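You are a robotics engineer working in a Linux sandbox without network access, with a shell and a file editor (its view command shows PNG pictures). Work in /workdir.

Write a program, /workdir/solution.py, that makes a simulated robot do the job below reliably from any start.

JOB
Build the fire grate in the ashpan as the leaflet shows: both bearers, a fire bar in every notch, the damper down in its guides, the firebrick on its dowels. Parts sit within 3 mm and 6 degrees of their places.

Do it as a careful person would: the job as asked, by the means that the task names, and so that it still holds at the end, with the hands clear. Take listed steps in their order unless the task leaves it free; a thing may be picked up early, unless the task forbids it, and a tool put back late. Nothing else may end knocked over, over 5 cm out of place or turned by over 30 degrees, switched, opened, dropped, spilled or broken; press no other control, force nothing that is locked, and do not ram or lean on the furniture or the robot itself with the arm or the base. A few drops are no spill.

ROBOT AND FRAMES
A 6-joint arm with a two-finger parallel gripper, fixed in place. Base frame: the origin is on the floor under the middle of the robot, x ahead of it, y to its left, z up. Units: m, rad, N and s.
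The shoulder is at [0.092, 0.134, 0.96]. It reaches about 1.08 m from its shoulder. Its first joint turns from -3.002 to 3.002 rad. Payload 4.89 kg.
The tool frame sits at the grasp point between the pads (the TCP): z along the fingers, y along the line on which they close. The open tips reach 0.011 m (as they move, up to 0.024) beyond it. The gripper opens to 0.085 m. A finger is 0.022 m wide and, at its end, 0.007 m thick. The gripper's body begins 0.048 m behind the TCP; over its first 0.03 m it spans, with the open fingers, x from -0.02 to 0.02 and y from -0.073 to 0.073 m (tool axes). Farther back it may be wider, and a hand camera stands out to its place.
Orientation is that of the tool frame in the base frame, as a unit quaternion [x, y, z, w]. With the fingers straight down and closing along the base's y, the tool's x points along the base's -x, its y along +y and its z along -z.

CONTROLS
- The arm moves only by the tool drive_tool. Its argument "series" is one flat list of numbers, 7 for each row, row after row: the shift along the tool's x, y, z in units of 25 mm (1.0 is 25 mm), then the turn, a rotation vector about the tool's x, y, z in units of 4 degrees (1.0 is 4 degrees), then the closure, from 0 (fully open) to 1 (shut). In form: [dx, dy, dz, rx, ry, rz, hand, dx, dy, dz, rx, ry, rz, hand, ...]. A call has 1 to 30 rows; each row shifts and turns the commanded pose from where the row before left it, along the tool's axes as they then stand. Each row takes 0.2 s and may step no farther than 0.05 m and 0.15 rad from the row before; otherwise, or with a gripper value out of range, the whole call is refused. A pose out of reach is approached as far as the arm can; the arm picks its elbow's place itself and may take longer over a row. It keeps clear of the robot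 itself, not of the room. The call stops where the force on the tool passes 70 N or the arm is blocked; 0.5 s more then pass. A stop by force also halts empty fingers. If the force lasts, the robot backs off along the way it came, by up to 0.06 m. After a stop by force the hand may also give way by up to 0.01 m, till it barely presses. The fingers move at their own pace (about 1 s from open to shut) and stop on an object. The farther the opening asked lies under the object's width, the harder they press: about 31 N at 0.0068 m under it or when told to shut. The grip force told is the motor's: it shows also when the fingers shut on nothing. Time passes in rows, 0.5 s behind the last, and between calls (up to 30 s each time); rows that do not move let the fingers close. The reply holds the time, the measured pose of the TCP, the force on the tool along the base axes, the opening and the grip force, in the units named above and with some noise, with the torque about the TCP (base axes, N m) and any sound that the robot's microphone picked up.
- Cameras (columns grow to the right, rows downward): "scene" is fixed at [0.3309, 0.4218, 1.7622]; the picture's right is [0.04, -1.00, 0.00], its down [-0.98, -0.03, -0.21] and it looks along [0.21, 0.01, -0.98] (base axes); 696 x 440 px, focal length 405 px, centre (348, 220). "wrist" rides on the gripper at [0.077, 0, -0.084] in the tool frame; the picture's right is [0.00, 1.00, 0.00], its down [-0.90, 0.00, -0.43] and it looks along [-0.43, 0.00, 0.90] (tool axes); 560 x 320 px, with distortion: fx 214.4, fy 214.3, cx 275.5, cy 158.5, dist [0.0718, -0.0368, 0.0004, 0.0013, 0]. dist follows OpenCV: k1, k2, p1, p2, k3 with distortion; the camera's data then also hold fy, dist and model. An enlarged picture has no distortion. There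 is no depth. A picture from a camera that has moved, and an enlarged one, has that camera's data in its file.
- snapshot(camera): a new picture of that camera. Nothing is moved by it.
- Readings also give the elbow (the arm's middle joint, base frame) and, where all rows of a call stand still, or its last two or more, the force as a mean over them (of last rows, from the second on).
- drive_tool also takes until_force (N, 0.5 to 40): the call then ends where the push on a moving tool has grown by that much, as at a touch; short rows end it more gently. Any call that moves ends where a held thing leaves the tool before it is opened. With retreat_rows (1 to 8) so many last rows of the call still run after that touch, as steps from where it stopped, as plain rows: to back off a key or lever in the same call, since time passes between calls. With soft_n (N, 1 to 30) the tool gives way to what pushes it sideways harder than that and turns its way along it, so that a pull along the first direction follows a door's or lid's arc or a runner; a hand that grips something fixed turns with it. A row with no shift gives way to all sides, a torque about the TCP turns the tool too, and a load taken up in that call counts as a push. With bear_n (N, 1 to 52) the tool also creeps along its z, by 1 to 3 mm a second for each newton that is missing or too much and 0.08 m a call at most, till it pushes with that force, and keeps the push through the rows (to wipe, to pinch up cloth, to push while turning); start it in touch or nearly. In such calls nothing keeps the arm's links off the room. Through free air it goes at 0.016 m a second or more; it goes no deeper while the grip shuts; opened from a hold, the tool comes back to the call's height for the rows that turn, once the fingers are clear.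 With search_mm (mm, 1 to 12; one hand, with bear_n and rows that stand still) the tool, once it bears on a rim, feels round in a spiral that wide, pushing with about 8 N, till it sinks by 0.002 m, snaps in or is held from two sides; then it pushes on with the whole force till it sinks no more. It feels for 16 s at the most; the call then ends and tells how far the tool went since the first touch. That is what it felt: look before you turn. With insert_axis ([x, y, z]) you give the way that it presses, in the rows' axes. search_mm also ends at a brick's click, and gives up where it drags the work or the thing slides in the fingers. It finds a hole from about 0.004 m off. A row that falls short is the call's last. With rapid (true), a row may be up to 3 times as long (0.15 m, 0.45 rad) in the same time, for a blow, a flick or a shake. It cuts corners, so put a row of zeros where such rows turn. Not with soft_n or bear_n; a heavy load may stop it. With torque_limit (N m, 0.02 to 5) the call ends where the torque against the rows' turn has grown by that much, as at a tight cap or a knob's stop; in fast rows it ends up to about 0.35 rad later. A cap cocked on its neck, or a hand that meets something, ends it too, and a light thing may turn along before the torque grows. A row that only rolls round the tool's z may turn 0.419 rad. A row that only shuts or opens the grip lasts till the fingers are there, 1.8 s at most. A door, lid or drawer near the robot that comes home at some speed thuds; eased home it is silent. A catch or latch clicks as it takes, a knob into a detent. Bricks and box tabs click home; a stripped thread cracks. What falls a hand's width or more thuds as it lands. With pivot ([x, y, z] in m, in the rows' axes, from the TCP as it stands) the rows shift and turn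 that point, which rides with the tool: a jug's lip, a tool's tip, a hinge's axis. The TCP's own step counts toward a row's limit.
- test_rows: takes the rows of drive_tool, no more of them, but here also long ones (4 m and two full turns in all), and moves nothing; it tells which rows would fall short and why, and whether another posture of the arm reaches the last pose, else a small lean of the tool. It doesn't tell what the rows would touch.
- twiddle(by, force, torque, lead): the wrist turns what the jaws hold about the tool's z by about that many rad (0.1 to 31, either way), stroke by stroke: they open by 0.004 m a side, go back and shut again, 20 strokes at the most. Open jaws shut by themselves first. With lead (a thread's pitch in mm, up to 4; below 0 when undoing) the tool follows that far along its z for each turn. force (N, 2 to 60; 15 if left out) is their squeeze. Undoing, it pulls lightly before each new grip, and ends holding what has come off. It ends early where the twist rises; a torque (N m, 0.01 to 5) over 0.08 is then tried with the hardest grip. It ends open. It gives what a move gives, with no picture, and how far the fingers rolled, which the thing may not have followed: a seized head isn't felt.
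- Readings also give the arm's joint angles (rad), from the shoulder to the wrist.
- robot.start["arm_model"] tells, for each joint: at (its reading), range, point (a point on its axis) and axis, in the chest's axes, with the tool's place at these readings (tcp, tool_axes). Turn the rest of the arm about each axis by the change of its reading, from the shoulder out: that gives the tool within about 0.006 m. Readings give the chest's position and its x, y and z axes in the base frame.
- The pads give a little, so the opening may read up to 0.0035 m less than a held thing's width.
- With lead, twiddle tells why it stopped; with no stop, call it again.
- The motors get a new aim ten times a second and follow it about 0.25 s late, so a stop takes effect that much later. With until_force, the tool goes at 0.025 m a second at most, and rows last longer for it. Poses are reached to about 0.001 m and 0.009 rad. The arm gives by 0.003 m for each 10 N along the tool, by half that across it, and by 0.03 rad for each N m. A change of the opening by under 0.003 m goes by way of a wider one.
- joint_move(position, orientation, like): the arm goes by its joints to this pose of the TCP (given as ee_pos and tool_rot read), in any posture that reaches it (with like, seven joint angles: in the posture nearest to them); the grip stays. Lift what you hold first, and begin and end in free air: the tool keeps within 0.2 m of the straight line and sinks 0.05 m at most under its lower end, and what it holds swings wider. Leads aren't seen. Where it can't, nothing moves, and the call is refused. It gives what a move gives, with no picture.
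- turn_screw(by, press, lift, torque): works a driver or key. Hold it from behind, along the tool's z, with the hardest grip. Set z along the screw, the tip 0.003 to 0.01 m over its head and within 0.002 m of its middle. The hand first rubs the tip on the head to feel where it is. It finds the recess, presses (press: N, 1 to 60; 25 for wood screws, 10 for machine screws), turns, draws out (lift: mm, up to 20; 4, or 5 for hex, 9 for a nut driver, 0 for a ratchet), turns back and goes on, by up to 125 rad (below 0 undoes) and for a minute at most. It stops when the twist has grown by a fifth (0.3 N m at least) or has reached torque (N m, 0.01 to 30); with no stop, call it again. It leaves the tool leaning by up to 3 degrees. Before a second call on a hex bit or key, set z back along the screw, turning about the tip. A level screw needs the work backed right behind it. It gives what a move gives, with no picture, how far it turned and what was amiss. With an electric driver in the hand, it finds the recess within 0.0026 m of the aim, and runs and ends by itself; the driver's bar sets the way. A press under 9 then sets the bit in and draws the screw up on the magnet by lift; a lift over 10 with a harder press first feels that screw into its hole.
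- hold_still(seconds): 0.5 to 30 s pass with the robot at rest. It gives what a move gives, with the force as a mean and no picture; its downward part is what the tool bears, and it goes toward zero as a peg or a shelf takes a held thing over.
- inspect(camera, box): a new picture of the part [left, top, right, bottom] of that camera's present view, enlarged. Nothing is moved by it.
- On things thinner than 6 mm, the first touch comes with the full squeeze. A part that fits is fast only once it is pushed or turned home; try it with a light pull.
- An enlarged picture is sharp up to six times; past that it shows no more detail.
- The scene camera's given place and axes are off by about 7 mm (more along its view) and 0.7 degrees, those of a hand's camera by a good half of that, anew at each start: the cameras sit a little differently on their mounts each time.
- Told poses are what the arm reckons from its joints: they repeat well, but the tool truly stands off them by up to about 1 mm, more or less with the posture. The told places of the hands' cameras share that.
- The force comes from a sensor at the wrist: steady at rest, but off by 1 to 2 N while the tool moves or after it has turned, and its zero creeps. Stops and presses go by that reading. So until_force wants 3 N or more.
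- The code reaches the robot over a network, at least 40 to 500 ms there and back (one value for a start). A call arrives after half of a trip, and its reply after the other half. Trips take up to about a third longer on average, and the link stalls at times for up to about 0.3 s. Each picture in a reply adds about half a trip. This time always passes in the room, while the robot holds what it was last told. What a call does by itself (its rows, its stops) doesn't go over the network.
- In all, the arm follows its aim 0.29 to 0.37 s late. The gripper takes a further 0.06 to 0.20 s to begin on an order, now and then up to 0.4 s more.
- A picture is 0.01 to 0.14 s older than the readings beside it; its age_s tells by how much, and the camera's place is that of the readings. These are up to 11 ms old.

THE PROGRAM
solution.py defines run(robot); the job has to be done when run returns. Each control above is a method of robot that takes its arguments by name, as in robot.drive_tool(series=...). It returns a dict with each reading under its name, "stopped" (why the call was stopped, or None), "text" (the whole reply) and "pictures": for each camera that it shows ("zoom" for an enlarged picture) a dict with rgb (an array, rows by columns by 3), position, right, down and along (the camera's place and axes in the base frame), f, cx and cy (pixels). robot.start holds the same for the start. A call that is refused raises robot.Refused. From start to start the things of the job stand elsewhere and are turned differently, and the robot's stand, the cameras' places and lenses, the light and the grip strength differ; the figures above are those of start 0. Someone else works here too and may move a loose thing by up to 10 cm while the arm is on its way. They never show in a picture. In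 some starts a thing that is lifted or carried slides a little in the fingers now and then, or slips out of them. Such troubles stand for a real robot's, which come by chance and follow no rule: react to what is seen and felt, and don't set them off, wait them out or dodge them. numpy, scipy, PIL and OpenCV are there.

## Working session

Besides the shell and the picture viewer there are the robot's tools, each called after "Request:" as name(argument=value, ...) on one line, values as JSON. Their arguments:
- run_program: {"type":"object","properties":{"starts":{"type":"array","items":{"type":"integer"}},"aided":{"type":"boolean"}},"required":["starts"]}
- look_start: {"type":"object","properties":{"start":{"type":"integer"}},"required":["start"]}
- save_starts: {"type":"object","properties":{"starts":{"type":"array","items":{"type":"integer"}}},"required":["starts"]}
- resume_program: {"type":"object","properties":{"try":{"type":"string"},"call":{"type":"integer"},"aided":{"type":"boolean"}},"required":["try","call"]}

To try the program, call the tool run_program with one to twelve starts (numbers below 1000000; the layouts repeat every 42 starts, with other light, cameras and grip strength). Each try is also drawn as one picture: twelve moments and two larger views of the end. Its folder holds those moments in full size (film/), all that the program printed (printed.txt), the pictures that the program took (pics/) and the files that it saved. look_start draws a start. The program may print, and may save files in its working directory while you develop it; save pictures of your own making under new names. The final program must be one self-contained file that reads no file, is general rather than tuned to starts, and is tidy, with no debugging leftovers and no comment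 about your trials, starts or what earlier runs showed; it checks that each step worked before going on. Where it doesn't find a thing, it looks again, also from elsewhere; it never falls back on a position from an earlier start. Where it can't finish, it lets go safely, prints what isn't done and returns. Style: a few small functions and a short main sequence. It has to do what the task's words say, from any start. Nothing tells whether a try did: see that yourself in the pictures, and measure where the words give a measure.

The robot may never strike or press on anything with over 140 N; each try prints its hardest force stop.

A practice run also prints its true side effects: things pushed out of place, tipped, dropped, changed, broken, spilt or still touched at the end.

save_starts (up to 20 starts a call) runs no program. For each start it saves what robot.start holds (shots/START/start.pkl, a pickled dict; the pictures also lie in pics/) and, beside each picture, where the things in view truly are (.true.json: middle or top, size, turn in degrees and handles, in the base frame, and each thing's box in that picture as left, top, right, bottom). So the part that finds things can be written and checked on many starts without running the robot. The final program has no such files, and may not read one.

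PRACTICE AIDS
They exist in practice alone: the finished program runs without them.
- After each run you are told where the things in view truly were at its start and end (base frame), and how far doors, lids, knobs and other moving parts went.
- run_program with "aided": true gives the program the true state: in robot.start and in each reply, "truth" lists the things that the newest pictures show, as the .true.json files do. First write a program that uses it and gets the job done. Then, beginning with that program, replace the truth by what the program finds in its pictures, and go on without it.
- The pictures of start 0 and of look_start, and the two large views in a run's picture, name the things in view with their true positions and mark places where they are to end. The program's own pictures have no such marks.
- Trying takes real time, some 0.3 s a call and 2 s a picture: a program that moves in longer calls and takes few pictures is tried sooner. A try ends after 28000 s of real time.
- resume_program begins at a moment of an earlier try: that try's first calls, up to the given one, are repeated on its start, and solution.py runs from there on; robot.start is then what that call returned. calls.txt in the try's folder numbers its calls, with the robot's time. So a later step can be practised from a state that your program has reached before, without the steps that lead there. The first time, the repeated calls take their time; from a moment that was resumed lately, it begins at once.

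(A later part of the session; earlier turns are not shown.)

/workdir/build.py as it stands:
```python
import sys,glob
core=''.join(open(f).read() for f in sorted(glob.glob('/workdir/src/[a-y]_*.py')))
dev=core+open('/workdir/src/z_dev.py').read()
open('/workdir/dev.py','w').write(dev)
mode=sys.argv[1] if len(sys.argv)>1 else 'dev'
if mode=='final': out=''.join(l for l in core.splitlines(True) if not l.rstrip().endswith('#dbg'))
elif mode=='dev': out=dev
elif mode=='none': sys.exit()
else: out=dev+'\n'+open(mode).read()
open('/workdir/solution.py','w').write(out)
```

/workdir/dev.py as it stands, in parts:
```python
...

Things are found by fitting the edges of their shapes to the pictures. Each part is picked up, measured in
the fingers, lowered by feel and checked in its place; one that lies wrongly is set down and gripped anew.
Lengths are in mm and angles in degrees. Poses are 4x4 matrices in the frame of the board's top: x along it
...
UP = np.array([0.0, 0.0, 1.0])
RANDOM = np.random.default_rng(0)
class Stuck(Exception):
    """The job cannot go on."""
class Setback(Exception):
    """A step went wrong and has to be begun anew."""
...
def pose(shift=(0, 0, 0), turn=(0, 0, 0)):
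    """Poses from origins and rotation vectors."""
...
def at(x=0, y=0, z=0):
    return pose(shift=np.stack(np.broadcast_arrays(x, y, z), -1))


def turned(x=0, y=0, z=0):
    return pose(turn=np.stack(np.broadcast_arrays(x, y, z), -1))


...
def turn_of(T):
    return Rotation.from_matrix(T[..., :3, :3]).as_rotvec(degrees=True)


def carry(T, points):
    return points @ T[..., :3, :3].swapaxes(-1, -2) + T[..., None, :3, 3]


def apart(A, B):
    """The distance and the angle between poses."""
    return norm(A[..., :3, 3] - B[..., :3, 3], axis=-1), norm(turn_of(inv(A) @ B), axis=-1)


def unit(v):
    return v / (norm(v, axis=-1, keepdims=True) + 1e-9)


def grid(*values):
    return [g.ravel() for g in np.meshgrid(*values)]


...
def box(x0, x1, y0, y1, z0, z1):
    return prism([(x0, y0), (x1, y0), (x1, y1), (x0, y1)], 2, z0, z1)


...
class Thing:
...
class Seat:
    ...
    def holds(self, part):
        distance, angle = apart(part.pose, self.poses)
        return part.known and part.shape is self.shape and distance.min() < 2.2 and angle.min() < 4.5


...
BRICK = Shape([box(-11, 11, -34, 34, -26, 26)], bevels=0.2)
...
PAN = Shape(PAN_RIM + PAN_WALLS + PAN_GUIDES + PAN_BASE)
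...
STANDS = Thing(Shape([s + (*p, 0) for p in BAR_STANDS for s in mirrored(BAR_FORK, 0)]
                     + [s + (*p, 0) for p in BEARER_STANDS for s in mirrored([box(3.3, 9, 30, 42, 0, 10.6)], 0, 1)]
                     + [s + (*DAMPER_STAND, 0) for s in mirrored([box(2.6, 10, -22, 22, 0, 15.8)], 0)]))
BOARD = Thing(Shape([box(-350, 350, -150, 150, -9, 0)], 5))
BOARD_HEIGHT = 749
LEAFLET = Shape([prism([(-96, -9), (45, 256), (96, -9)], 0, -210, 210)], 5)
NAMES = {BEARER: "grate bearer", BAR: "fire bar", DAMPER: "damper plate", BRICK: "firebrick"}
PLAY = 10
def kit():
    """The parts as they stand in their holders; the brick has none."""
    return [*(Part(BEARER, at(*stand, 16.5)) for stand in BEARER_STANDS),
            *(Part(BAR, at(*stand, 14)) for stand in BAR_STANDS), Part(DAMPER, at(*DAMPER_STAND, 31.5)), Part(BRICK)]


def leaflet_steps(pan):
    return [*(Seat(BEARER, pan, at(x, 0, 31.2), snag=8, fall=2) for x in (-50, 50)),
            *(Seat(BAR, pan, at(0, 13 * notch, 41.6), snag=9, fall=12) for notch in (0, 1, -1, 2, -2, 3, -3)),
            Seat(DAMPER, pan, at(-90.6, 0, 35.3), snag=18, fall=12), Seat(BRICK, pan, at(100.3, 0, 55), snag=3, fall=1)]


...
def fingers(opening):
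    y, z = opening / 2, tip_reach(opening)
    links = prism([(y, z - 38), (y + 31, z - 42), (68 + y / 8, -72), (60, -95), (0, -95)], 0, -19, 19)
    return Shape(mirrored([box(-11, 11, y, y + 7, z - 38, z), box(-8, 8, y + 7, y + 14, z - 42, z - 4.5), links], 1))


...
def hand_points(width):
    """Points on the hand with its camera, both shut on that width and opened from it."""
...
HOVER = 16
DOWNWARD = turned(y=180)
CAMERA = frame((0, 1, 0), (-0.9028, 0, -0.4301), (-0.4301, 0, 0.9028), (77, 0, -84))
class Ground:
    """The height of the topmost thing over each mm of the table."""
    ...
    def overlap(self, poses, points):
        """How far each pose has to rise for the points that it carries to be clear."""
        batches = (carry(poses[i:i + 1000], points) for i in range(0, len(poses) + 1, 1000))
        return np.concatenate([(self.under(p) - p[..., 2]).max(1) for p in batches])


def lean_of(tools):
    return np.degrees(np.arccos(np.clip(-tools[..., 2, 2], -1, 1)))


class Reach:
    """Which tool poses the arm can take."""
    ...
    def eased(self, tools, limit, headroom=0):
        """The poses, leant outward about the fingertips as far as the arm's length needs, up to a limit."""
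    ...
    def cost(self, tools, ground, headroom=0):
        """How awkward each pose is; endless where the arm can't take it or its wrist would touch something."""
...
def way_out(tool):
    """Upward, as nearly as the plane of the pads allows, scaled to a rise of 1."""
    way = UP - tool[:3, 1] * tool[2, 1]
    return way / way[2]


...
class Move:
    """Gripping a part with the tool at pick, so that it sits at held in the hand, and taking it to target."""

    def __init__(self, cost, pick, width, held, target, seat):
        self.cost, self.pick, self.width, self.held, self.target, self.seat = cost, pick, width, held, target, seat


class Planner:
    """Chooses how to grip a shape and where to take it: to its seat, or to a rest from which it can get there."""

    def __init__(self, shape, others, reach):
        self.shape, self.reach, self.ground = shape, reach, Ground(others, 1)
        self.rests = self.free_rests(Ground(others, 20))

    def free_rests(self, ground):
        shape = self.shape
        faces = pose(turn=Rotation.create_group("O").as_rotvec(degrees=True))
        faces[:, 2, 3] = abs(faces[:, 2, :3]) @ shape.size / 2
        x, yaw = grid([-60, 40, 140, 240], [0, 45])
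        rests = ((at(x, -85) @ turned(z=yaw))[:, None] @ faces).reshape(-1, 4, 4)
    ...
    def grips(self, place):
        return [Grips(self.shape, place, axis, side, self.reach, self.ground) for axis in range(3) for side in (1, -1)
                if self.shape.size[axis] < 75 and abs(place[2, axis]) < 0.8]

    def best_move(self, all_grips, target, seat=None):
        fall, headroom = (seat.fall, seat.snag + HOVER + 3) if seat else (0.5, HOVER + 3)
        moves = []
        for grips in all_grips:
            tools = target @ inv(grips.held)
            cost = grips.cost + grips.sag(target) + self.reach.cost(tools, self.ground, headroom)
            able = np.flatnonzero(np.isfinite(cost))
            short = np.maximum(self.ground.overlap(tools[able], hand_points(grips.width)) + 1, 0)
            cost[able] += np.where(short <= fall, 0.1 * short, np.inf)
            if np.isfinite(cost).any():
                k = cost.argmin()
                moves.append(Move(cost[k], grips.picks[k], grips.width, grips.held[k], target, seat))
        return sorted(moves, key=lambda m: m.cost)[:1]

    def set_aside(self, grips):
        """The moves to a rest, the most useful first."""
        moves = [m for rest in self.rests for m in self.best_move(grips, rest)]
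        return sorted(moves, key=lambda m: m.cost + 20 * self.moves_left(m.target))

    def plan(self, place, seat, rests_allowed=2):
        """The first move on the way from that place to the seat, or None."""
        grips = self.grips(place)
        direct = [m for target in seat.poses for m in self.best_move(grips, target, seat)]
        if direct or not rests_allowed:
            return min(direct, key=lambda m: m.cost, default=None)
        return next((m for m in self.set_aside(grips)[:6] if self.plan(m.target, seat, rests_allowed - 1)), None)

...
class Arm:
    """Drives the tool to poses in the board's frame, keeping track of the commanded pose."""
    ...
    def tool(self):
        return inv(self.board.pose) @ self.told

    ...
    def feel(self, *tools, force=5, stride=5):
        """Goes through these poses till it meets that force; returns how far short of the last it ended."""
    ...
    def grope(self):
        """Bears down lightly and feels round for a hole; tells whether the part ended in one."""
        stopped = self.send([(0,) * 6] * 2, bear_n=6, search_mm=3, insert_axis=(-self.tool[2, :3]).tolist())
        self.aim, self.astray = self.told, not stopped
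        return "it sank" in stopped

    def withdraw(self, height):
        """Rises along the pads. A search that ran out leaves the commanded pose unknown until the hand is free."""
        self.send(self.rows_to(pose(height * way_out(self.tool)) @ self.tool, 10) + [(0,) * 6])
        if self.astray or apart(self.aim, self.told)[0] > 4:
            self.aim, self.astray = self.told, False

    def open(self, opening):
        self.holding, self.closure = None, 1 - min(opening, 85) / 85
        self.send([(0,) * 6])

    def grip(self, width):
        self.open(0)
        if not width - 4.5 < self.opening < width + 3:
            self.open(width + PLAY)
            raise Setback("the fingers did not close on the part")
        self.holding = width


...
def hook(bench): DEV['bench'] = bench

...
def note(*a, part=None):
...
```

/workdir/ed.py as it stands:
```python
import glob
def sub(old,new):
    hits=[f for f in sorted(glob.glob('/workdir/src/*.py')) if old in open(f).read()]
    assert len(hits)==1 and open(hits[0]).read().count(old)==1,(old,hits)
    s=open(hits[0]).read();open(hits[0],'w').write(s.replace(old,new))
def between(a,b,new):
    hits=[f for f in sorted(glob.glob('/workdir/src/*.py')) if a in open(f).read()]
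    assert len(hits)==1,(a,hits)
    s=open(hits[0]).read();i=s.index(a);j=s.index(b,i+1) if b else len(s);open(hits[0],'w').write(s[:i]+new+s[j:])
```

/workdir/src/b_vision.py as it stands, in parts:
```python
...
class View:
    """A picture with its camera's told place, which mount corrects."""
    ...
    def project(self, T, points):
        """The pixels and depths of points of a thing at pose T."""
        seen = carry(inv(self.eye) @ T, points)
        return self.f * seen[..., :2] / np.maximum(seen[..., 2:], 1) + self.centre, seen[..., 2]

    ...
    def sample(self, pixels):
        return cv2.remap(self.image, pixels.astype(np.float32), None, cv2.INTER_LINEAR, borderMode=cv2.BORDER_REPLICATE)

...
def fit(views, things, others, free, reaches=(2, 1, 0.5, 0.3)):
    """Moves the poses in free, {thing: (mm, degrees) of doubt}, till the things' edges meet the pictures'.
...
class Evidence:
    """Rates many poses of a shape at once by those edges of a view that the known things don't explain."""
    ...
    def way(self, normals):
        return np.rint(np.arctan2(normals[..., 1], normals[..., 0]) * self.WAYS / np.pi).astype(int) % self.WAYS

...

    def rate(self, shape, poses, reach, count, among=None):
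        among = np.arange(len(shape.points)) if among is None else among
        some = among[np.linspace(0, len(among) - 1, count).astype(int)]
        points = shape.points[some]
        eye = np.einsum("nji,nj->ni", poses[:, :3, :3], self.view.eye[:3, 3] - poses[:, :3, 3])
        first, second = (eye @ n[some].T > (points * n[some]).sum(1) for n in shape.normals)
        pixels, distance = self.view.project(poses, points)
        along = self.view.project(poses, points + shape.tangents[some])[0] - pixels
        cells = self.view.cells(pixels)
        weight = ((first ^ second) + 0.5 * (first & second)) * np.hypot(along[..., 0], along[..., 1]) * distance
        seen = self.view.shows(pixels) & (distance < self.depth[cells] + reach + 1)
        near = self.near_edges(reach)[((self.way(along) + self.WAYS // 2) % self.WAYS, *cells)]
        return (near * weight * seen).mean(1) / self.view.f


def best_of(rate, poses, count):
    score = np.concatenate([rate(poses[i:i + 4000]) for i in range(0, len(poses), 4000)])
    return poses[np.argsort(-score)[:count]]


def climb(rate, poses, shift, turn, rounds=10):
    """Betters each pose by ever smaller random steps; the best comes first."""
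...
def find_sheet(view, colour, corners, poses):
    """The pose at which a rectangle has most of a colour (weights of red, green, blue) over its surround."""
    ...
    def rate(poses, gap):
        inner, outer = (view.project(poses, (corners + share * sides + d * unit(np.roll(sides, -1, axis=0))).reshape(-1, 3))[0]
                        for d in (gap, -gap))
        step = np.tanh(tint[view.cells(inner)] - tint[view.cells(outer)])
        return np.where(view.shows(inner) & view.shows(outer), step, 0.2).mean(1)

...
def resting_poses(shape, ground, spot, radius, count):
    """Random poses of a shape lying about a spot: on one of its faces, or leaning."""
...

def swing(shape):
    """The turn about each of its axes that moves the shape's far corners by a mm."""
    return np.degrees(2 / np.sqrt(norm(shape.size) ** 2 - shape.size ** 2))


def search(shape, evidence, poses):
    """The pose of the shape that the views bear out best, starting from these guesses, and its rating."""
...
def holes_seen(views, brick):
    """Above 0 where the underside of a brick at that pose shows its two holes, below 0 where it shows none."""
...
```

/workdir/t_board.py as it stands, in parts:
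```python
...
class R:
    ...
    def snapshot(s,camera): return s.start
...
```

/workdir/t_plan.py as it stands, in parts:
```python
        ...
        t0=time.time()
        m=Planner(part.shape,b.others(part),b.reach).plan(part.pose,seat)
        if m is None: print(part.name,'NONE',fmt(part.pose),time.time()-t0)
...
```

```bash
cd /workdir && cat > src/e_job.py <<'E'


# ---------------------------------------------------------------- the bench

SURE = 0.5


class Bench:
    """What is known about the board and the things on it, and the ways to go about over it and look."""

    def __init__(self, robot):
        self.robot, self.parts, self.pan = robot, kit(), Thing(PAN, at(0, 35))
        self.seats, self.brick = leaflet_steps(self.pan), self.parts[-1]
        eye, along = (1000 * np.array(robot.start["pictures"]["scene"][key]) for key in ("position", "along"))
        self.board = Thing(place=pose(eye + along * (BOARD_HEIGHT - eye[2]) / along[2]))
        self.mounts = {"scene": Thing(), "wrist": Thing()}
        self.arm, self.reach = Arm(robot, self.board), Reach(self.board)
        self.fixed, self.surveyed, self.move = [BOARD, STANDS], False, None

    def others(self, part=None):
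        return [*self.fixed, self.pan] + [p for p in self.parts if p.known and p is not part]

    def seated(self):
        return [part for part in self.parts if any(seat.holds(part) for seat in self.seats)]

    def empty_seats(self):
        return [seat for seat in self.seats if not any(map(seat.holds, self.parts))]

    def load(self, tool):
        """What the hand holds, as it would lie with the tool at that pose."""
        return [Thing(self.move.part.shape, tool @ self.move.held)] if self.arm.holding else []

    def picture(self, camera, points):
        """An enlarged view that takes in these points."""
        whole = View(self.robot.start["pictures"][camera], self.board, self.mounts[camera])
        hand = []
        if camera == "wrist":
            whole.told = self.arm.told @ CAMERA
            hand = [Thing(fingers(max(round(self.arm.opening), 1)), self.arm.tool), *self.load(self.arm.tool)]
        pixels, size = whole.project(at(), points)[0], np.array(whole.size[::-1])
        half = size / 2 * np.clip(((np.ptp(pixels, axis=0) + 16) / size).max(), 1 / 6, 1)
        middle = np.clip((pixels.min(0) + pixels.max(0)) / 2, half, size - half)
        reply = self.robot.inspect(camera=camera, box=[round(x) for x in (*(middle - half), *(middle + half))])
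        return View(reply["pictures"]["zoom"], self.board, self.mounts[camera], hand)

    def travel(self, goal):
        """Goes to the goal, or to above it, at a height at which the hand and its load pass over everything."""
        ends = np.array([self.arm.tool, goal])
        lean = unit(np.cross(-UP, ends[:, :3, 2])) * lean_of(ends)[:, None]
        bearing = self.reach.bearing(ends[:, :3, 3])
        roll = (turn_of(pose(turn=-lean) @ ends @ DOWNWARD)[:, 2] - bearing + 190) % 360 - 190
        distance, angle = apart(*ends)
        count = int(max(distance / 32, angle / 7, abs(np.diff(bearing + roll)[0]) / 7)) + 2
        path = (pose(np.linspace(*ends[:, :3, 3], count), np.linspace(*lean, count))
                @ turned(z=np.linspace(*(bearing + roll), count)) @ DOWNWARD)
        ground = Ground(self.others(), 12)
        np.maximum(ground.height, BRICK.size[2], out=ground.height)
        points = np.vstack([hand_points(min(round(self.arm.opening), 75)),
                            *(carry(load.pose, load.shape.points[::5]) for load in self.load(at()))])
        heights = path[:, 2, 3] + np.maximum(ground.overlap(self.reach.eased(path, 45, 60), points) + 22, 0)
        path[:, 2, 3] = np.minimum(np.maximum.accumulate(heights), np.maximum.accumulate(heights[::-1])[::-1])
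        self.arm.move(*self.reach.eased(path, 45))

    def park(self, sides=(-40, 40)):
        """Swings the hand to the nearest of these angles beside the board, out of the scene camera's way."""
        headings = self.reach.bearing(np.zeros(3)) + np.array(sides)
        places = pose(self.reach.shoulder) @ turned(z=headings) @ at(470, 0, 60) @ DOWNWARD
        self.travel(places[apart(places, self.arm.tool)[0].argmin()])

    def look(self, points, stations):
        """Views of the points through the hand's camera; a station is its heading, slant and distance."""
        middle, ground, views = (points.min(0) + points.max(0)) / 2, Ground(self.others(), 15), []
        outward = unit(np.cross(middle - self.reach.shoulder, UP))
        for heading, slant, distance in sorted(stations, reverse=bool(self.arm.tool[:3, 0] @ outward > 0)):
            tools = (pose(middle, np.arange(0, 50, 3)[:, None] * outward) @ turned(z=self.reach.bearing(middle) + heading)
                     @ turned(y=-slant) @ DOWNWARD @ turned(z=90) @ at(z=-distance) @ inv(CAMERA))
            able = np.isfinite(self.reach.cost(tools, ground)) & (ground.overlap(tools, hand_points(75)) < -10)
            if able.any():
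                self.arm.closure = 1.0 if self.arm.holding else 0.0
                self.travel(tools[able.argmax()])
                views.append(self.picture("wrist", points))
        return views

    def follow_pan(self, views, guess):
        """Measures the pan, which is loose, and moves its parts along; tells whether the views show it."""
        seated, pan = self.seated(), Thing(PAN, guess)
        hiding = [Thing(p.shape, guess @ inv(self.pan.pose) @ p.pose) if p in seated else p for p in self.parts if p.known]
        share = fit(views, [pan], hiding, {pan: ((0.5, 0.5, 0), (0, 0, 0.2))})
        note("pan", len(views), share, pan.pose)  #dbg
        if share > SURE:
            for thing in (*seated, self.pan):
                thing.pose = pan.pose @ inv(self.pan.pose) @ thing.pose
        return share > SURE

    def confirm(self, views, part, doubt=(2, 0.2), sure=SURE):
        """Measures a part in these views; it stays known only if it is where it was thought to be."""
        expected = part.pose
        share = fit(views, [part], self.others(part), {part: doubt})
        part.known = share > sure and apart(part.pose, expected)[0] < 4
        note("confirm", part.name, len(views), share, part.pose, part=part)  #dbg
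        return part.known


def find_board(bench):
    """Finds the board roughly in the scene camera: greener than the table, the dark pan on its far half."""
    view = View(bench.robot.snapshot(camera="scene")["pictures"]["scene"], bench.board, bench.mounts["scene"])
    x, y, yaw = grid(np.arange(-500, 501, 20), np.arange(-500, 501, 20), np.arange(0, 180, 4))
    found, contrast = find_sheet(view, (-10, 10, 0), BOARD.shape.corners[4:], at(x, y) @ turned(z=yaw))
    note("board", contrast, bench.board.pose @ found)  #dbg
    if contrast < 0.4:
        raise Setback("the board is not to be seen")
    both = found @ turned(z=[0, 180])
    floor = np.column_stack(grid([-60, 0, 60], [40, 60, 80], [20]))
    bench.board.pose = bench.board.pose @ both[view.sample(view.project(both, floor)[0]).mean((1, 2)).argmin()]
    return view


def find_leaflet(view):
    """The leaflet, which stands behind the board and is bluer than the table."""
    x, y, yaw = grid(np.arange(-400, 400, 15), np.arange(200, 500, 15), np.arange(-40, 41, 4))
    found, contrast = find_sheet(view, (-2, 0, 4), LEAFLET.corners[[0, 1, 4, 3]], at(x, y) @ turned(z=yaw))
    note("leaflet", contrast, found)  #dbg
    return Thing(LEAFLET, found)


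def spot_pan(view, place, radius, turn):
    """Where the view shows the pan, within that distance and turn of a place."""
    evidence = Evidence(view, [], place)
    x, y, z, yaw = grid(*[np.arange(-radius, radius + 1, 4)] * 2, [-10, 0, 10], np.arange(-turn, turn + 1, 3))
    poses = best_of(lambda p: evidence.rate(PAN, p, 4, 300), place @ at(x, y, z) @ turned(z=yaw), 30)
    return climb(lambda p: evidence.rate(PAN, p, 2, 600), poses, 3, (0, 0, 1.5))[0]


def grounded(place):
    return at(z=-place[2, 3]) @ place


def survey(bench):
    """Finds the board, the pan and the leaflet, and measures how the two cameras sit on their mounts."""
    for mount in bench.mounts.values():
        mount.pose = at()
    bench.fixed = [BOARD, STANDS, find_leaflet(find_board(bench))]
    pan, scene = bench.pan, bench.picture("scene", box(-330, 320, -140, 140, 0, 30))
    pan.pose, eye = grounded(spot_pan(scene, at(0, 35), 120, 30)), scene.eye
    for view in bench.look(carry(pan.pose, box(-150, 170, -100, 100, 0, 30)), [(0, 25, 300)]):
        bench.board.pose = bench.board.pose @ spot_pan(view, pan.pose, 44, 0) @ inv(pan.pose)
    scene.mount.pose = inv(scene.told) @ bench.board.pose @ eye
    stations = [(-80, 25, 250), (0, 50, 300), (0, 25, 190), (0, 25, 340), (80, 25, 250)]
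    views = [scene, *bench.look(carry(pan.pose, box(-110, 125, -65, 65, 0, 35)), stations)]
    free = {bench.board: (10, (0.02, 0.02, 2)), pan: ((3, 3, 0), (0, 0, 1)),
            bench.mounts["wrist"]: (4, 0.5), scene.mount: (15, 1)}
    things = [thing for thing in bench.others() if thing.shape is not LEAFLET]
    share = fit(views, things, [], free, (8, 6, 4, 3, 2, 1.5, 1, 0.7, 0.5, 0.5))
    note("survey", share, bench.board.pose, pan.pose, bench.mounts["wrist"].pose, scene.mount.pose)  #dbg
    bench.surveyed = share > 0.7 and len(views) > 3
    if not bench.surveyed:
        raise Setback("the pictures of the board do not agree")


def grate_views(bench):
    """Views of the grate from three sides. The pan is measured in them, after a search if it has been moved."""
    guess = bench.pan.pose
    for heading in (0, 70, -70):
        views = bench.look(carry(guess, box(-100, 115, -60, 60, 0, 70)), [(-70, 25, 220), (0, 40, 240), (70, 25, 220)])
        if bench.follow_pan(views, guess):
            return views
        for view in bench.look(surroundings(bench.pan.pose[:3, 3], 200), [(heading, 25, 330)]):
            guess = grounded(spot_pan(view, bench.pan.pose, 120, 30))
    raise Stuck("the ashpan is not to be found")


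# ---------------------------------------------------------------- finding parts

def surroundings(spot, radius):
    return box(-radius, radius, -radius, radius, 0, 40) + (*spot[:2], 0)


def likely_spots(bench, part):
    """Where to look for a part: where it last was, where the scene camera suggests, then all over the table."""
    if part.pose[:3, 3].any():
        yield part.pose[:3, 3], 120
    bench.park()
    others, guesses = bench.others(part), []
    ground, tiles = Ground(others), np.column_stack(grid([-300, 20, 340], [-130, 150], [0]))
    for tile in tiles:
        evidence = Evidence(bench.picture("scene", surroundings(tile, 190)), others, pose(tile))
        guesses.append(search(part.shape, [evidence], resting_poses(part.shape, ground, tile, 170, 150000)))
        note("tile", *guesses[-1])  #dbg
    for guess, _ in sorted(guesses, key=lambda g: -g[1])[:3]:
        yield guess[:3, 3], 40
    for tile in tiles:
        yield tile, 160


def find(bench, part):
    """Finds a part whose place isn't known, however it lies, and checks on the parts beside it."""
    others = bench.others(part)
    for spot, radius in likely_spots(bench, part):
        views = bench.look(surroundings(spot, radius + 30), [(heading, 25, 260 + radius / 2) for heading in (0, -70, 70)])
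        if not views:
            continue
        guesses = np.concatenate([resting_poses(part.shape, Ground(others), spot, radius, 25 * radius ** 2),
                                  poses_near(part.shape, part.pose)])
        part.pose, rating = search(part.shape, [Evidence(view, others, pose(spot)) for view in views], guesses)
        note("search", part.name, spot, radius, rating, part.pose, part=part)  #dbg
        if rating > 0.03 and examine(bench, part):
            for other in bench.parts:
                if other.known and other is not part and norm((other.pose[:3, 3] - spot)[:2]) < radius:
                    bench.confirm(views, other, (0.2, 0.1), 0.35)
            return
    raise Stuck(f"the {part.name} is not to be found")


def close_views(bench, part):
    """Views of a part from close by, on three sides."""
    part.known = True
    distance = 200 + np.ptp(carry(part.pose, part.shape.corners)[:, 2]) / 2
    stations = [(70, 25, distance), (0, 40, distance + 30), (-70, 25, distance)]
    return bench.look(carry(part.pose, part.shape.corners * (1 + 30 / part.shape.size)), stations)


def examine(bench, part):
    """Measures a part that was found roughly; tells whether it is really there."""
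    views, others = close_views(bench, part), bench.others(part)
    if views:
        evidence = [Evidence(view, others, part.pose) for view in views]
        part.pose, rating = search(part.shape, evidence, poses_near(part.shape, part.pose))
        note("examine", part.name, len(views), rating, part.pose, part=part)  #dbg
    if part.shape is BRICK:
        part.pose = max(part.pose @ turned(x=[0, 180]), key=lambda p: holes_seen(views, p))
    return bench.confirm(views, part, (3, 1))


# ---------------------------------------------------------------- handling parts

def squared(held):
    """How a part sits in the hand once the pads have pressed it flat between them."""
    across = held[:3, abs(held[1, :3]).argmax()]
    held = pose(15 * UP, np.degrees(np.cross(across * np.sign(across[1]), (0, 1, 0)))) @ at(z=-15) @ held
    return at(y=-held[1, 3]) @ held


def pick(bench, move):
    """Takes the part up, after a last look that it still lies there."""
    arm, part, out = bench.arm, move.part, way_out(move.pick)
    expected, upright = part.pose, abs(part.pose[2, :3])
    bench.travel(pose(35 * out) @ move.pick)
    view = bench.picture("wrist", carry(part.pose, part.shape.corners))
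    if not bench.confirm([view], part, (1 - 0.95 * upright, 0.02 + 0.3 * upright), 0.35):
        raise Setback(f"the {part.name} has moved")
    tool, part.known = part.pose @ inv(expected) @ move.pick, False
    arm.open(move.width + PLAY)
    if arm.feel(pose(25 * out) @ tool, tool, force=6) > 2.5:
        raise Setback("something is in the fingers' way")
    arm.grip(move.width)
    move.held = squared(inv(arm.tool) @ part.pose)
    arm.withdraw(25)


def bring_over(bench, move):
    """Carries the part over its target; a seat is aimed at anew by a look at the pan from there."""
    bench.travel(move.target @ inv(move.held))
    if move.seat:
        in_pan = inv(bench.pan.pose) @ move.target
        if not bench.follow_pan([bench.picture("wrist", carry(bench.pan.pose, PAN.corners))], bench.pan.pose):
            grate_views(bench)
            bench.travel(bench.pan.pose @ in_pan @ inv(move.held))
        move.target = bench.pan.pose @ in_pan


def lower(bench, move):
    """Lowers the part by feel, and lets go of it once it is down."""
    arm, part, goal = bench.arm, move.part, move.target @ inv(move.held)
    stop = max(Ground(bench.others(part), 1).overlap(goal[None], hand_points(move.width))[0] + 0.7, -2)
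    snag, force = (move.seat.snag, 7) if move.seat else (0, 3)
    height = stop + arm.feel(at(z=snag + HOVER) @ goal, at(z=stop) @ goal, force=force, stride=3.5)
    note("lowered", stop, height, (inv(goal) @ arm.tool))  #dbg
    if move.seat and height > max(snag, stop + 2):
        caught = arm.grope()
        offset = (arm.tool - goal)[:3, 3]
        note("groped", caught, offset)  #dbg
        if norm(offset[:2]) > 3.5 or not (caught or offset[2] < snag):
            raise Setback(f"the {part.name} does not go down")
    part.pose = move.target
    arm.open(move.width + PLAY - 3)
    arm.withdraw(25)
    part.known = True


def transfer(bench, move):
    """Makes a move and looks at the outcome."""
    note("PLAN", move.part.name, move.cost, move.width, lean_of(move.pick), lean_of(move.target @ inv(move.held)), move.held, move.target)  #dbg
    bench.move = move
    try:
        if not bench.arm.holding:
            pick(bench, move)
        bring_over(bench, move)
        lower(bench, move)
    except Setback as setback:
        if isinstance(setback, Dropped):
            move.part.pose = bench.arm.tool @ move.held
        bench.arm.withdraw(30)
        raise
    bench.confirm(grate_views(bench) if move.seat else close_views(bench, move.part), move.part)


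def way_back(move):
    """The move that takes a part in the hand back to where it was picked up."""
    return Move(move.part, 0, move.pick, move.width, move.held, move.part.pose, None)


def next_move(bench, seat):
    """A move that brings the seat nearer to being filled; the brick gives way if need be."""
    loose = [part for part in bench.parts if part not in bench.seated()]
    fitting = [part for part in loose if part.shape is seat.shape]
    for part in fitting:
        if move := Planner(part, bench.others(part), bench.reach).plan(part.pose, seat):
            return move
    for part in fitting:
        if Planner(part, [t for t in bench.others(part) if t is not bench.brick], bench.reach).plan(part.pose, seat):
            planner = Planner(bench.brick, bench.others(bench.brick), bench.reach)
            for move in planner.set_aside(planner.grips(bench.brick.pose)):
                if apart(move.target, bench.brick.pose)[0] > 80:
                    return move
    raise Stuck(f"the {NAMES[seat.shape]} lies where the hand cannot take it")


def check_grate(bench):
    """Looks the whole grate over; tells whether every part is in its seat."""
    views = grate_views(bench)
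    for part in bench.parts:
        bench.confirm(views, part, (0.5, 0.2), 0.35)
    return not bench.empty_seats()


def build(bench):
    """Works toward the leaflet's first unfinished step, again and again, till the grate is seen to be whole."""
    for attempt in range(45):
        try:
            if not bench.surveyed:
                bench.park([(-40, 40, -60, 60)[attempt % 4]])
                survey(bench)
            if bench.arm.holding:
                transfer(bench, way_back(bench.move))
            while lost := [part for part in bench.parts if not part.known]:
                find(bench, lost[0])
            if bench.empty_seats():
                transfer(bench, next_move(bench, bench.empty_seats()[0]))
            elif check_grate(bench):
                return
        except Setback as setback:
            print(f"Setback: {setback}.")
            note("SETBACK", str(setback))  #dbg
    raise Stuck("too many setbacks")


def clear_off(bench):
    """Puts back what is still in the hand and takes the hand away."""
    if bench.arm.holding:
        transfer(bench, way_back(bench.move))
    bench.park()


def run(robot):
    bench = Bench(robot)
    hook(bench)  #dbg
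    for stage in (build, clear_off):
        try:
            stage(bench)
        except (Stuck, Setback, robot.Refused) as trouble:
            print(f"Stopped: {trouble}.")
            note("STUCK", str(trouble))  #dbg
    missing = [NAMES[seat.shape] for seat in bench.empty_seats()]
    print("Not in place: " + ", ".join(missing) if missing else "The fire grate is built.")
E
cat > e1.py <<'E'
from ed import *
sub('''    def __init__(self, cost, pick, width, held, target, seat):
        self.cost, self.pick, self.width, self.held, self.target, self.seat = cost, pick, width, held, target, seat
''','''    def __init__(self, part, cost, pick, width, held, target, seat):
        self.part, self.cost, self.pick, self.width = part, cost, pick, width
        self.held, self.target, self.seat = held, target, seat
''')
sub('''    """Chooses how to grip a shape and where to take it: to its seat, or to a rest from which it can get there."""

    def __init__(self, shape, others, reach):
        self.shape, self.reach, self.ground = shape, reach, Ground(others, 1)''','''    """Chooses how to grip a part and where to take it: to its seat, or to a rest from which it can get there."""

    def __init__(self, part, others, reach):
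        self.part, self.shape, self.reach, self.ground = part, part.shape, reach, Ground(others, 1)''')
sub('Move(cost[k], grips','Move(self.part, cost[k], grips')
sub('''        distance, angle = apart(part.pose, self.poses)
        return part.known and part.shape is self.shape and distance.min() < 2.2 and angle.min() < 4.5''',
'''        """Whether the corners of the part's top are where they belong."""
        top = self.shape.corners[self.shape.corners[:, 2] == self.shape.corners[:, 2].max()]
        miss = norm(carry(self.poses, top) - carry(part.pose, top), axis=2).max(1).min()
        return part.known and part.shape is self.shape and miss < 2.8''')
sub('''def swing(shape):''','''def poses_near(shape, place, count=3000):
    return place @ pose(RANDOM.normal(0, 4, (count, 3)), RANDOM.normal(0, 4, (count, 3)) * swing(shape))


def swing(shape):''')
sub('''    def rate(self, shape, poses, reach, count, among=None):
        among = np.arange(len(shape.points)) if among is None else among
        some = among[np.linspace(0, len(among) - 1, count).astype(int)]
''','''    def rate(self, shape, poses, reach, count):
        some = np.linspace(0, len(shape.points) - 1, count).astype(int)
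''')
sub('''Each part is picked up, measured in
the fingers, lowered by feel''','''Each part is picked up, carried
over the pan, lowered by feel''')
E
python3 e1.py; python3 build.py dev; sed -i 's/Planner(part.shape/Planner(part/' t_plan.py; time python3 t_plan.py 0 14
```

```text
START 0
grate bearer <180.0 20.0 16.5|0.0 0.0 0.0> cost 3.2 w 6 lean 0.0/0.0 <0.0 0.0 12.3|-127.3 127.3 0.0> <-50.0 35.0 31.2|0.0 0.0 0.0> 3.4s
grate bearer <230.0 20.0 16.5|0.0 0.0 0.0> cost 3.3 w 6 lean 0.0/0.0 <0.0 0.0 12.3|-127.3 127.3 0.0> <50.0 35.0 31.2|0.0 0.0 0.0> 3.7s
fire bar <-245.0 40.0 14.0|0.0 0.0 0.0> cost 3.8 w 7 lean 0.0/0.0 <0.0 0.0 12.4|-0.0 -180.0 -0.0> <0.0 35.0 41.6|0.0 0.0 0.0> 2.3s
fire bar <-245.0 0.0 14.0|0.0 0.0 0.0> cost 6.4 w 7 lean 0.0/0.0 <0.0 0.0 27.4|-0.0 -180.0 -0.0> <0.0 48.0 41.6|0.0 0.0 0.0> 1.9s
fire bar <-245.0 80.0 14.0|0.0 0.0 0.0> cost 6.4 w 7 lean 0.0/0.0 <0.0 0.0 27.4|-0.0 -180.0 -0.0> <0.0 22.0 41.6|0.0 0.0 0.0> 1.8s
fire bar <-245.0 -40.0 14.0|0.0 0.0 0.0> cost 6.4 w 7 lean 0.0/0.0 <0.0 0.0 27.4|-0.0 -180.0 -0.0> <0.0 61.0 41.6|0.0 0.0 0.0> 1.8s
fire bar <-245.0 120.0 14.0|0.0 0.0 0.0> cost 6.4 w 7 lean 0.0/0.0 <0.0 0.0 27.4|-0.0 -180.0 -0.0> <0.0 9.0 41.6|0.0 0.0 0.0> 2.4s
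fire bar <-245.0 -80.0 14.0|0.0 0.0 0.0> cost 6.4 w 7 lean 0.0/0.0 <0.0 0.0 27.4|-0.0 -180.0 -0.0> <0.0 74.0 41.6|0.0 0.0 0.0> 1.8s
fire bar <-245.0 -120.0 14.0|0.0 0.0 0.0> cost 6.3 w 7 lean 0.0/0.0 <0.0 0.0 27.4|-0.0 -180.0 -0.0> <0.0 -4.0 41.6|0.0 0.0 0.0> 2.0s
damper plate <300.0 65.0 31.5|0.0 0.0 0.0> cost 4.3 w 8 lean 0.0/0.0 <0.0 0.0 45.4|-127.3 127.3 0.0> <-90.6 35.0 35.3|0.0 0.0 0.0> 3.2s
firebrick <281.6 -133.0 26.0|0.0 0.0 -71.0> cost 3.0 w 22 lean 0.0/0.0 <0.0 -0.0 26.1|-127.3 127.3 -0.0> <100.3 35.0 55.0|0.0 0.0 0.0> 3.1s
START 14
grate bearer <180.0 20.0 16.5|0.0 0.0 0.0> cost 3.4 w 6 lean 0.0/0.0 <0.0 0.0 12.3|-127.3 127.3 0.0> <-50.0 35.0 31.2|0.0 0.0 0.0> 3.0s
grate bearer <230.0 20.0 16.5|0.0 0.0 0.0> cost 3.5 w 6 lean 0.0/0.0 <0.0 0.0 12.3|-127.3 127.3 0.0> <50.0 35.0 31.2|0.0 0.0 0.0> 3.0s
fire bar <-245.0 40.0 14.0|0.0 0.0 0.0> cost 3.7 w 7 lean 0.0/0.0 <0.0 0.0 12.4|-0.0 -180.0 -0.0> <0.0 35.0 41.6|0.0 0.0 0.0> 1.9s
fire bar <-245.0 0.0 14.0|0.0 0.0 0.0> cost 6.2 w 7 lean 0.0/0.0 <0.0 0.0 27.4|-0.0 -180.0 -0.0> <0.0 48.0 41.6|0.0 0.0 0.0> 1.9s
fire bar <-245.0 80.0 14.0|0.0 0.0 0.0> cost 6.2 w 7 lean 0.0/0.0 <0.0 0.0 27.4|-0.0 -180.0 -0.0> <0.0 22.0 41.6|0.0 0.0 0.0> 1.9s
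fire bar <-245.0 -40.0 14.0|0.0 0.0 0.0> cost 6.2 w 7 lean 0.0/0.0 <0.0 0.0 27.4|-0.0 -180.0 -0.0> <0.0 61.0 41.6|0.0 0.0 0.0> 1.8s
fire bar <-245.0 120.0 14.0|0.0 0.0 0.0> cost 6.2 w 7 lean 0.0/0.0 <0.0 0.0 27.4|-0.0 -180.0 -0.0> <0.0 9.0 41.6|0.0 0.0 0.0> 1.8s
fire bar <-245.0 -80.0 14.0|0.0 0.0 0.0> cost 6.2 w 7 lean 0.0/0.0 <0.0 0.0 27.4|-0.0 -180.0 -0.0> <0.0 74.0 41.6|0.0 0.0 0.0> 1.8s
fire bar <-245.0 -120.0 14.0|0.0 0.0 0.0> cost 6.2 w 7 lean 0.0/0.0 <0.0 0.0 27.4|-0.0 -180.0 -0.0> <0.0 -4.0 41.6|0.0 0.0 0.0> 1.8s
damper plate <300.0 65.0 31.5|0.0 0.0 0.0> cost 4.5 w 8 lean 0.0/0.0 <0.0 0.0 45.4|-127.3 127.3 0.0> <-90.6 35.0 35.3|0.0 0.0 0.0> 2.9s
firebrick <304.9 139.2 26.0|0.0 0.0 118.0> cost 5.5 w 22 lean 15.0/15.0 <4.4 -0.0 28.0|-119.3 -119.3 15.7> <100.3 35.0 55.0|0.0 0.0 180.0> 2.6s
real	0m53.088s
user	0m46.040s
sys	0m5.282s
```

Request:
run_program(starts=[2,7,14,16,18,21,22,27], aided=true)

```text
start 2: the program ran to its end; ended at 586 s after 228 calls; force stops 0; side effects: none; picture: runs/019_start2/film.png
truly, at the start (base frame, m): grate bearer middle [0.753, 0.244, 0.765], turned -45.0 degrees; grate bearer middle [0.788, 0.209, 0.765], turned -45.0 degrees; fire bar middle [0.354, 0.445, 0.763], turned -45.0 degrees; fire bar middle [0.382, 0.474, 0.763], turned -45.0 degrees; fire bar middle [0.41, 0.502, 0.763], turned -45.0 degrees; fire bar middle [0.438, 0.53, 0.763], turned -45.0 degrees; fire bar middle [0.467, 0.559, 0.763], turned -45.0 degrees; fire bar middle [0.495, 0.587, 0.763], turned -45.0 degrees; fire bar middle [0.523, 0.615, 0.763], turned -45.0 degrees; damper plate middle [0.87, 0.191, 0.781], turned -45.0 degrees; firebrick middle [0.561, 0.214, 0.775], turned -19.0 degrees; fire grate board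 middle [0.612, 0.357, 0.752], turned -45.0 degrees; ashpan middle [0.642, 0.376, 0.767], turned -45.0 degrees
truly, at the end (base frame, m): grate bearer middle [0.601, 0.417, 0.78], turned -45.0 degrees; grate bearer middle [0.672, 0.347, 0.78], turned -45.0 degrees; fire bar middle [0.61, 0.354, 0.791], turned -45.0 degrees; fire bar middle [0.665, 0.409, 0.791], turned -45.0 degrees; fire bar middle [0.655, 0.401, 0.791], turned -45.0 degrees; fire bar middle [0.646, 0.39, 0.791], turned -45.0 degrees; fire bar middle [0.636, 0.382, 0.791], turned -45.0 degrees; fire bar middle [0.628, 0.372, 0.791], turned -45.0 degrees; fire bar middle [0.618, 0.363, 0.791], turned -45.0 degrees; damper plate middle [0.572, 0.446, 0.785], turned -45.0 degrees; firebrick middle [0.707, 0.311, 0.805], turned -45.0 degrees
The fire grate is built.
real 821

start 7: the program ran to its end; ended at 630 s after 228 calls; force stops 0; side effects: none; picture: runs/019_start7/film.png
truly, at the start (base frame, m): grate bearer middle [0.859, 0.209, 0.765], turned -45.0 degrees; grate bearer middle [0.894, 0.173, 0.765], turned -45.0 degrees; fire bar middle [0.46, 0.41, 0.763], turned -45.0 degrees; fire bar middle [0.488, 0.438, 0.763], turned -45.0 degrees; fire bar middle [0.516, 0.467, 0.763], turned -45.0 degrees; fire bar middle [0.544, 0.495, 0.763], turned -45.0 degrees; fire bar middle [0.573, 0.523, 0.763], turned -45.0 degrees; fire bar middle [0.601, 0.552, 0.763], turned -45.0 degrees; fire bar middle [0.629, 0.58, 0.763], turned -45.0 degrees; damper plate middle [0.976, 0.156, 0.781], turned -45.0 degrees; firebrick middle [1.022, 0.085, 0.766], turned 139.0 degrees; fire grate board middle [0.718, 0.322, 0.752], turned -45.0 degrees; ashpan middle [0.748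, 0.341, 0.767], turned -45.0 degrees
truly, at the end (base frame, m): grate bearer middle [0.707, 0.382, 0.78], turned -45.0 degrees; grate bearer middle [0.778, 0.311, 0.78], turned -45.0 degrees; fire bar middle [0.714, 0.319, 0.791], turned -45.0 degrees; fire bar middle [0.77, 0.374, 0.791], turned -45.0 degrees; fire bar middle [0.761, 0.365, 0.791], turned -45.0 degrees; fire bar middle [0.752, 0.355, 0.791], turned -45.0 degrees; fire bar middle [0.742, 0.347, 0.791], turned -45.0 degrees; fire bar middle [0.733, 0.337, 0.791], turned -45.0 degrees; fire bar middle [0.723, 0.328, 0.791], turned -45.0 degrees; damper plate middle [0.679, 0.411, 0.785], turned -45.0 degrees; firebrick middle [0.813, 0.275, 0.805], turned 135.0 degrees
The fire grate is built.
real 833

start 14: the program ran to its end; ended at 620 s after 229 calls; force stops 0; side effects: none; picture: runs/019_start14/film.png
truly, at the start (base frame, m): grate bearer middle [0.824, 0.173, 0.765], turned -45.0 degrees; grate bearer middle [0.859, 0.138, 0.765], turned -45.0 degrees; fire bar middle [0.424, 0.375, 0.763], turned -45.0 degrees; fire bar middle [0.453, 0.403, 0.763], turned -45.0 degrees; fire bar middle [0.481, 0.431, 0.763], turned -45.0 degrees; fire bar middle [0.509, 0.46, 0.763], turned -45.0 degrees; fire bar middle [0.537, 0.488, 0.763], turned -45.0 degrees; fire bar middle [0.566, 0.516, 0.763], turned -45.0 degrees; fire bar middle [0.594, 0.544, 0.763], turned -45.0 degrees; damper plate middle [0.94, 0.12, 0.781], turned -45.0 degrees; firebrick middle [0.996, 0.169, 0.775], turned 73.0 degrees
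truly, at the end (base frame, m): grate bearer middle [0.672, 0.347, 0.78], turned -45.0 degrees; grate bearer middle [0.742, 0.276, 0.78], turned -45.0 degrees; fire bar middle [0.68, 0.284, 0.791], turned -45.0 degrees; fire bar middle [0.735, 0.339, 0.791], turned -45.0 degrees; fire bar middle [0.725, 0.33, 0.791], turned -45.0 degrees; fire bar middle [0.716, 0.32, 0.791], turned -45.0 degrees; fire bar middle [0.707, 0.312, 0.791], turned -45.0 degrees; fire bar middle [0.698, 0.302, 0.791], turned -45.0 degrees; fire bar middle [0.688, 0.293, 0.791], turned -45.0 degrees; damper plate middle [0.643, 0.375, 0.785], turned -45.0 degrees; firebrick middle [0.778, 0.24, 0.805], turned 135.0 degrees
The fire grate is built.
real 841

start 16: the program ran to its end; ended at 586 s after 251 calls; force stops 0; side effects: none; picture: runs/019_start16/film.png
truly, at the start (base frame, m): grate bearer middle [0.824, 0.244, 0.765], turned -45.0 degrees; grate bearer middle [0.859, 0.209, 0.765], turned -45.0 degrees; fire bar middle [0.424, 0.445, 0.763], turned -45.0 degrees; fire bar middle [0.453, 0.474, 0.763], turned -45.0 degrees; fire bar middle [0.481, 0.502, 0.763], turned -45.0 degrees; fire bar middle [0.509, 0.53, 0.763], turned -45.0 degrees; fire bar middle [0.537, 0.559, 0.763], turned -45.0 degrees; fire bar middle [0.566, 0.587, 0.763], turned -45.0 degrees; fire bar middle [0.594, 0.615, 0.763], turned -45.0 degrees; damper plate middle [0.94, 0.191, 0.781], turned -45.0 degrees; firebrick middle [0.755, 0.076, 0.775], turned -25.0 degrees
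truly, at the end (base frame, m): grate bearer middle [0.672, 0.417, 0.78], turned -45.0 degrees; grate bearer middle [0.742, 0.346, 0.78], turned -45.0 degrees; fire bar middle [0.679, 0.353, 0.791], turned -45.0 degrees; fire bar middle [0.735, 0.409, 0.791], turned -45.0 degrees; fire bar middle [0.725, 0.4, 0.791], turned -45.0 degrees; fire bar middle [0.716, 0.39, 0.791], turned -45.0 degrees; fire bar middle [0.707, 0.381, 0.791], turned -45.0 degrees; fire bar middle [0.697, 0.372, 0.791], turned -45.0 degrees; fire bar middle [0.689, 0.362, 0.791], turned -45.0 degrees; damper plate middle [0.643, 0.446, 0.785], turned -45.0 degrees; firebrick middle [0.778, 0.311, 0.805], turned -45.0 degrees
Setback: the firebrick does not go down.
The fire grate is built.
real 880

start 18: the program ran to its end; ended at 746 s after 298 calls; force stops 0; side effects: none; picture: runs/019_start18/film.png
truly, at the start (base frame, m): grate bearer middle [0.788, 0.279, 0.765], turned -45.0 degrees; grate bearer middle [0.824, 0.244, 0.765], turned -45.0 degrees; fire bar middle [0.389, 0.481, 0.763], turned -45.0 degrees; fire bar middle [0.417, 0.509, 0.763], turned -45.0 degrees; fire bar middle [0.445, 0.537, 0.763], turned -45.0 degrees; fire bar middle [0.474, 0.566, 0.763], turned -45.0 degrees; fire bar middle [0.502, 0.594, 0.763], turned -45.0 degrees; fire bar middle [0.53, 0.622, 0.763], turned -45.0 degrees; fire bar middle [0.559, 0.651, 0.763], turned -45.0 degrees; damper plate middle [0.905, 0.226, 0.781], turned -45.0 degrees; firebrick middle [0.786, 0.449, 0.775], turned -20.0 degrees; fire grate board middle [0.647, 0.392, 0.752], turned -45.0 degrees; ashpan middle [0.677, 0.412, 0.767], turned -45.0 degrees
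truly, at the end (base frame, m): grate bearer middle [0.636, 0.452, 0.78], turned -45.0 degrees; grate bearer middle [0.707, 0.381, 0.78], turned -45.0 degrees; fire bar middle [0.644, 0.389, 0.791], turned -45.0 degrees; fire bar middle [0.699, 0.444, 0.791], turned -45.0 degrees; fire bar middle [0.69, 0.435, 0.791], turned -45.0 degrees; fire bar middle [0.68, 0.427, 0.791], turned -45.0 degrees; fire bar middle [0.671, 0.417, 0.791], turned -45.0 degrees; fire bar middle [0.662, 0.407, 0.791], turned -45.0 degrees; fire bar middle [0.653, 0.399, 0.791], turned -45.0 degrees; damper plate middle [0.608, 0.482, 0.785], turned -45.0 degrees; firebrick middle [0.743, 0.346, 0.805], turned -45.0 degrees
Setback: the fire bar has moved.
Setback: the fire bar has moved.
Setback: the fire bar has moved.
The fire grate is built.
real 1031

start 21: the program ran to its end; ended at 607 s after 244 calls; force stops 0; side effects: none; picture: runs/019_start21/film.png
truly, at the start (base frame, m): grate bearer middle [0.824, 0.173, 0.765], turned -45.0 degrees; grate bearer middle [0.859, 0.138, 0.765], turned -45.0 degrees; fire bar middle [0.424, 0.375, 0.763], turned -45.0 degrees; fire bar middle [0.453, 0.403, 0.763], turned -45.0 degrees; fire bar middle [0.481, 0.431, 0.763], turned -45.0 degrees; fire bar middle [0.509, 0.46, 0.763], turned -45.0 degrees; fire bar middle [0.537, 0.488, 0.763], turned -45.0 degrees; fire bar middle [0.566, 0.516, 0.763], turned -45.0 degrees; fire bar middle [0.594, 0.544, 0.763], turned -45.0 degrees; damper plate middle [0.94, 0.12, 0.781], turned -45.0 degrees; firebrick middle [1.06, 0.164, 0.751], turned 175.0 degrees
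truly, at the end (base frame, m): grate bearer middle [0.672, 0.347, 0.78], turned -45.0 degrees; grate bearer middle [0.742, 0.276, 0.78], turned -45.0 degrees; fire bar middle [0.68, 0.283, 0.791], turned -45.0 degrees; fire bar middle [0.735, 0.338, 0.791], turned -45.0 degrees; fire bar middle [0.726, 0.33, 0.791], turned -45.0 degrees; fire bar middle [0.717, 0.321, 0.791], turned -45.0 degrees; fire bar middle [0.707, 0.311, 0.791], turned -45.0 degrees; fire bar middle [0.697, 0.302, 0.791], turned -45.0 degrees; fire bar middle [0.689, 0.292, 0.791], turned -45.0 degrees; damper plate middle [0.643, 0.375, 0.785], turned -45.0 degrees; firebrick middle [0.778, 0.24, 0.805], turned -45.0 degrees
The fire grate is built.
real 818

start 22: the program ran to its end; ended at 553 s after 228 calls; force stops 0; side effects: none; picture: runs/019_start22/film.png
truly, at the start (base frame, m): grate bearer middle [0.859, 0.279, 0.765], turned -45.0 degrees; grate bearer middle [0.894, 0.244, 0.765], turned -45.0 degrees; fire bar middle [0.46, 0.481, 0.763], turned -45.0 degrees; fire bar middle [0.488, 0.509, 0.763], turned -45.0 degrees; fire bar middle [0.516, 0.537, 0.763], turned -45.0 degrees; fire bar middle [0.544, 0.566, 0.763], turned -45.0 degrees; fire bar middle [0.573, 0.594, 0.763], turned -45.0 degrees; fire bar middle [0.601, 0.622, 0.763], turned -45.0 degrees; fire bar middle [0.629, 0.651, 0.763], turned -45.0 degrees; damper plate middle [0.976, 0.226, 0.781], turned -45.0 degrees; firebrick middle [0.777, 0.101, 0.773], turned -73.0 degrees
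truly, at the end (base frame, m): grate bearer middle [0.707, 0.452, 0.78], turned -45.0 degrees; grate bearer middle [0.778, 0.382, 0.78], turned -45.0 degrees; fire bar middle [0.715, 0.389, 0.791], turned -45.0 degrees; fire bar middle [0.77, 0.445, 0.791], turned -45.0 degrees; fire bar middle [0.76, 0.436, 0.791], turned -45.0 degrees; fire bar middle [0.751, 0.426, 0.791], turned -45.0 degrees; fire bar middle [0.742, 0.417, 0.791], turned -45.0 degrees; fire bar middle [0.733, 0.408, 0.791], turned -45.0 degrees; fire bar middle [0.724, 0.398, 0.791], turned -45.0 degrees; damper plate middle [0.678, 0.481, 0.785], turned -45.0 degrees; firebrick middle [0.814, 0.346, 0.805], turned -45.0 degrees
The fire grate is built.
real 792

start 27: the program ran to its end; ended at 523 s after 228 calls; force stops 0; side effects: none; picture: runs/019_start27/film.png
truly, at the start (base frame, m): grate bearer middle [0.824, 0.315, 0.765], turned -45.0 degrees; grate bearer middle [0.859, 0.279, 0.765], turned -45.0 degrees; fire bar middle [0.424, 0.516, 0.763], turned -45.0 degrees; fire bar middle [0.453, 0.544, 0.763], turned -45.0 degrees; fire bar middle [0.481, 0.573, 0.763], turned -45.0 degrees; fire bar middle [0.509, 0.601, 0.763], turned -45.0 degrees; fire bar middle [0.537, 0.629, 0.763], turned -45.0 degrees; fire bar middle [0.566, 0.658, 0.763], turned -45.0 degrees; fire bar middle [0.594, 0.686, 0.763], turned -45.0 degrees; damper plate middle [0.94, 0.262, 0.781], turned -45.0 degrees; firebrick middle [0.87, 0.215, 0.775], turned -103.0 degrees
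truly, at the end (base frame, m): grate bearer middle [0.672, 0.488, 0.78], turned -45.0 degrees; grate bearer middle [0.743, 0.417, 0.78], turned -45.0 degrees; fire bar middle [0.68, 0.426, 0.791], turned -45.0 degrees; fire bar middle [0.735, 0.481, 0.791], turned -45.0 degrees; fire bar middle [0.726, 0.471, 0.791], turned -45.0 degrees; fire bar middle [0.717, 0.462, 0.791], turned -45.0 degrees; fire bar middle [0.707, 0.453, 0.791], turned -45.0 degrees; fire bar middle [0.698, 0.443, 0.791], turned -45.0 degrees; fire bar middle [0.689, 0.433, 0.791], turned -45.0 degrees; damper plate middle [0.643, 0.517, 0.785], turned -45.0 degrees; firebrick middle [0.778, 0.381, 0.805], turned -45.0 degrees
The fire grate is built.
real 770
```

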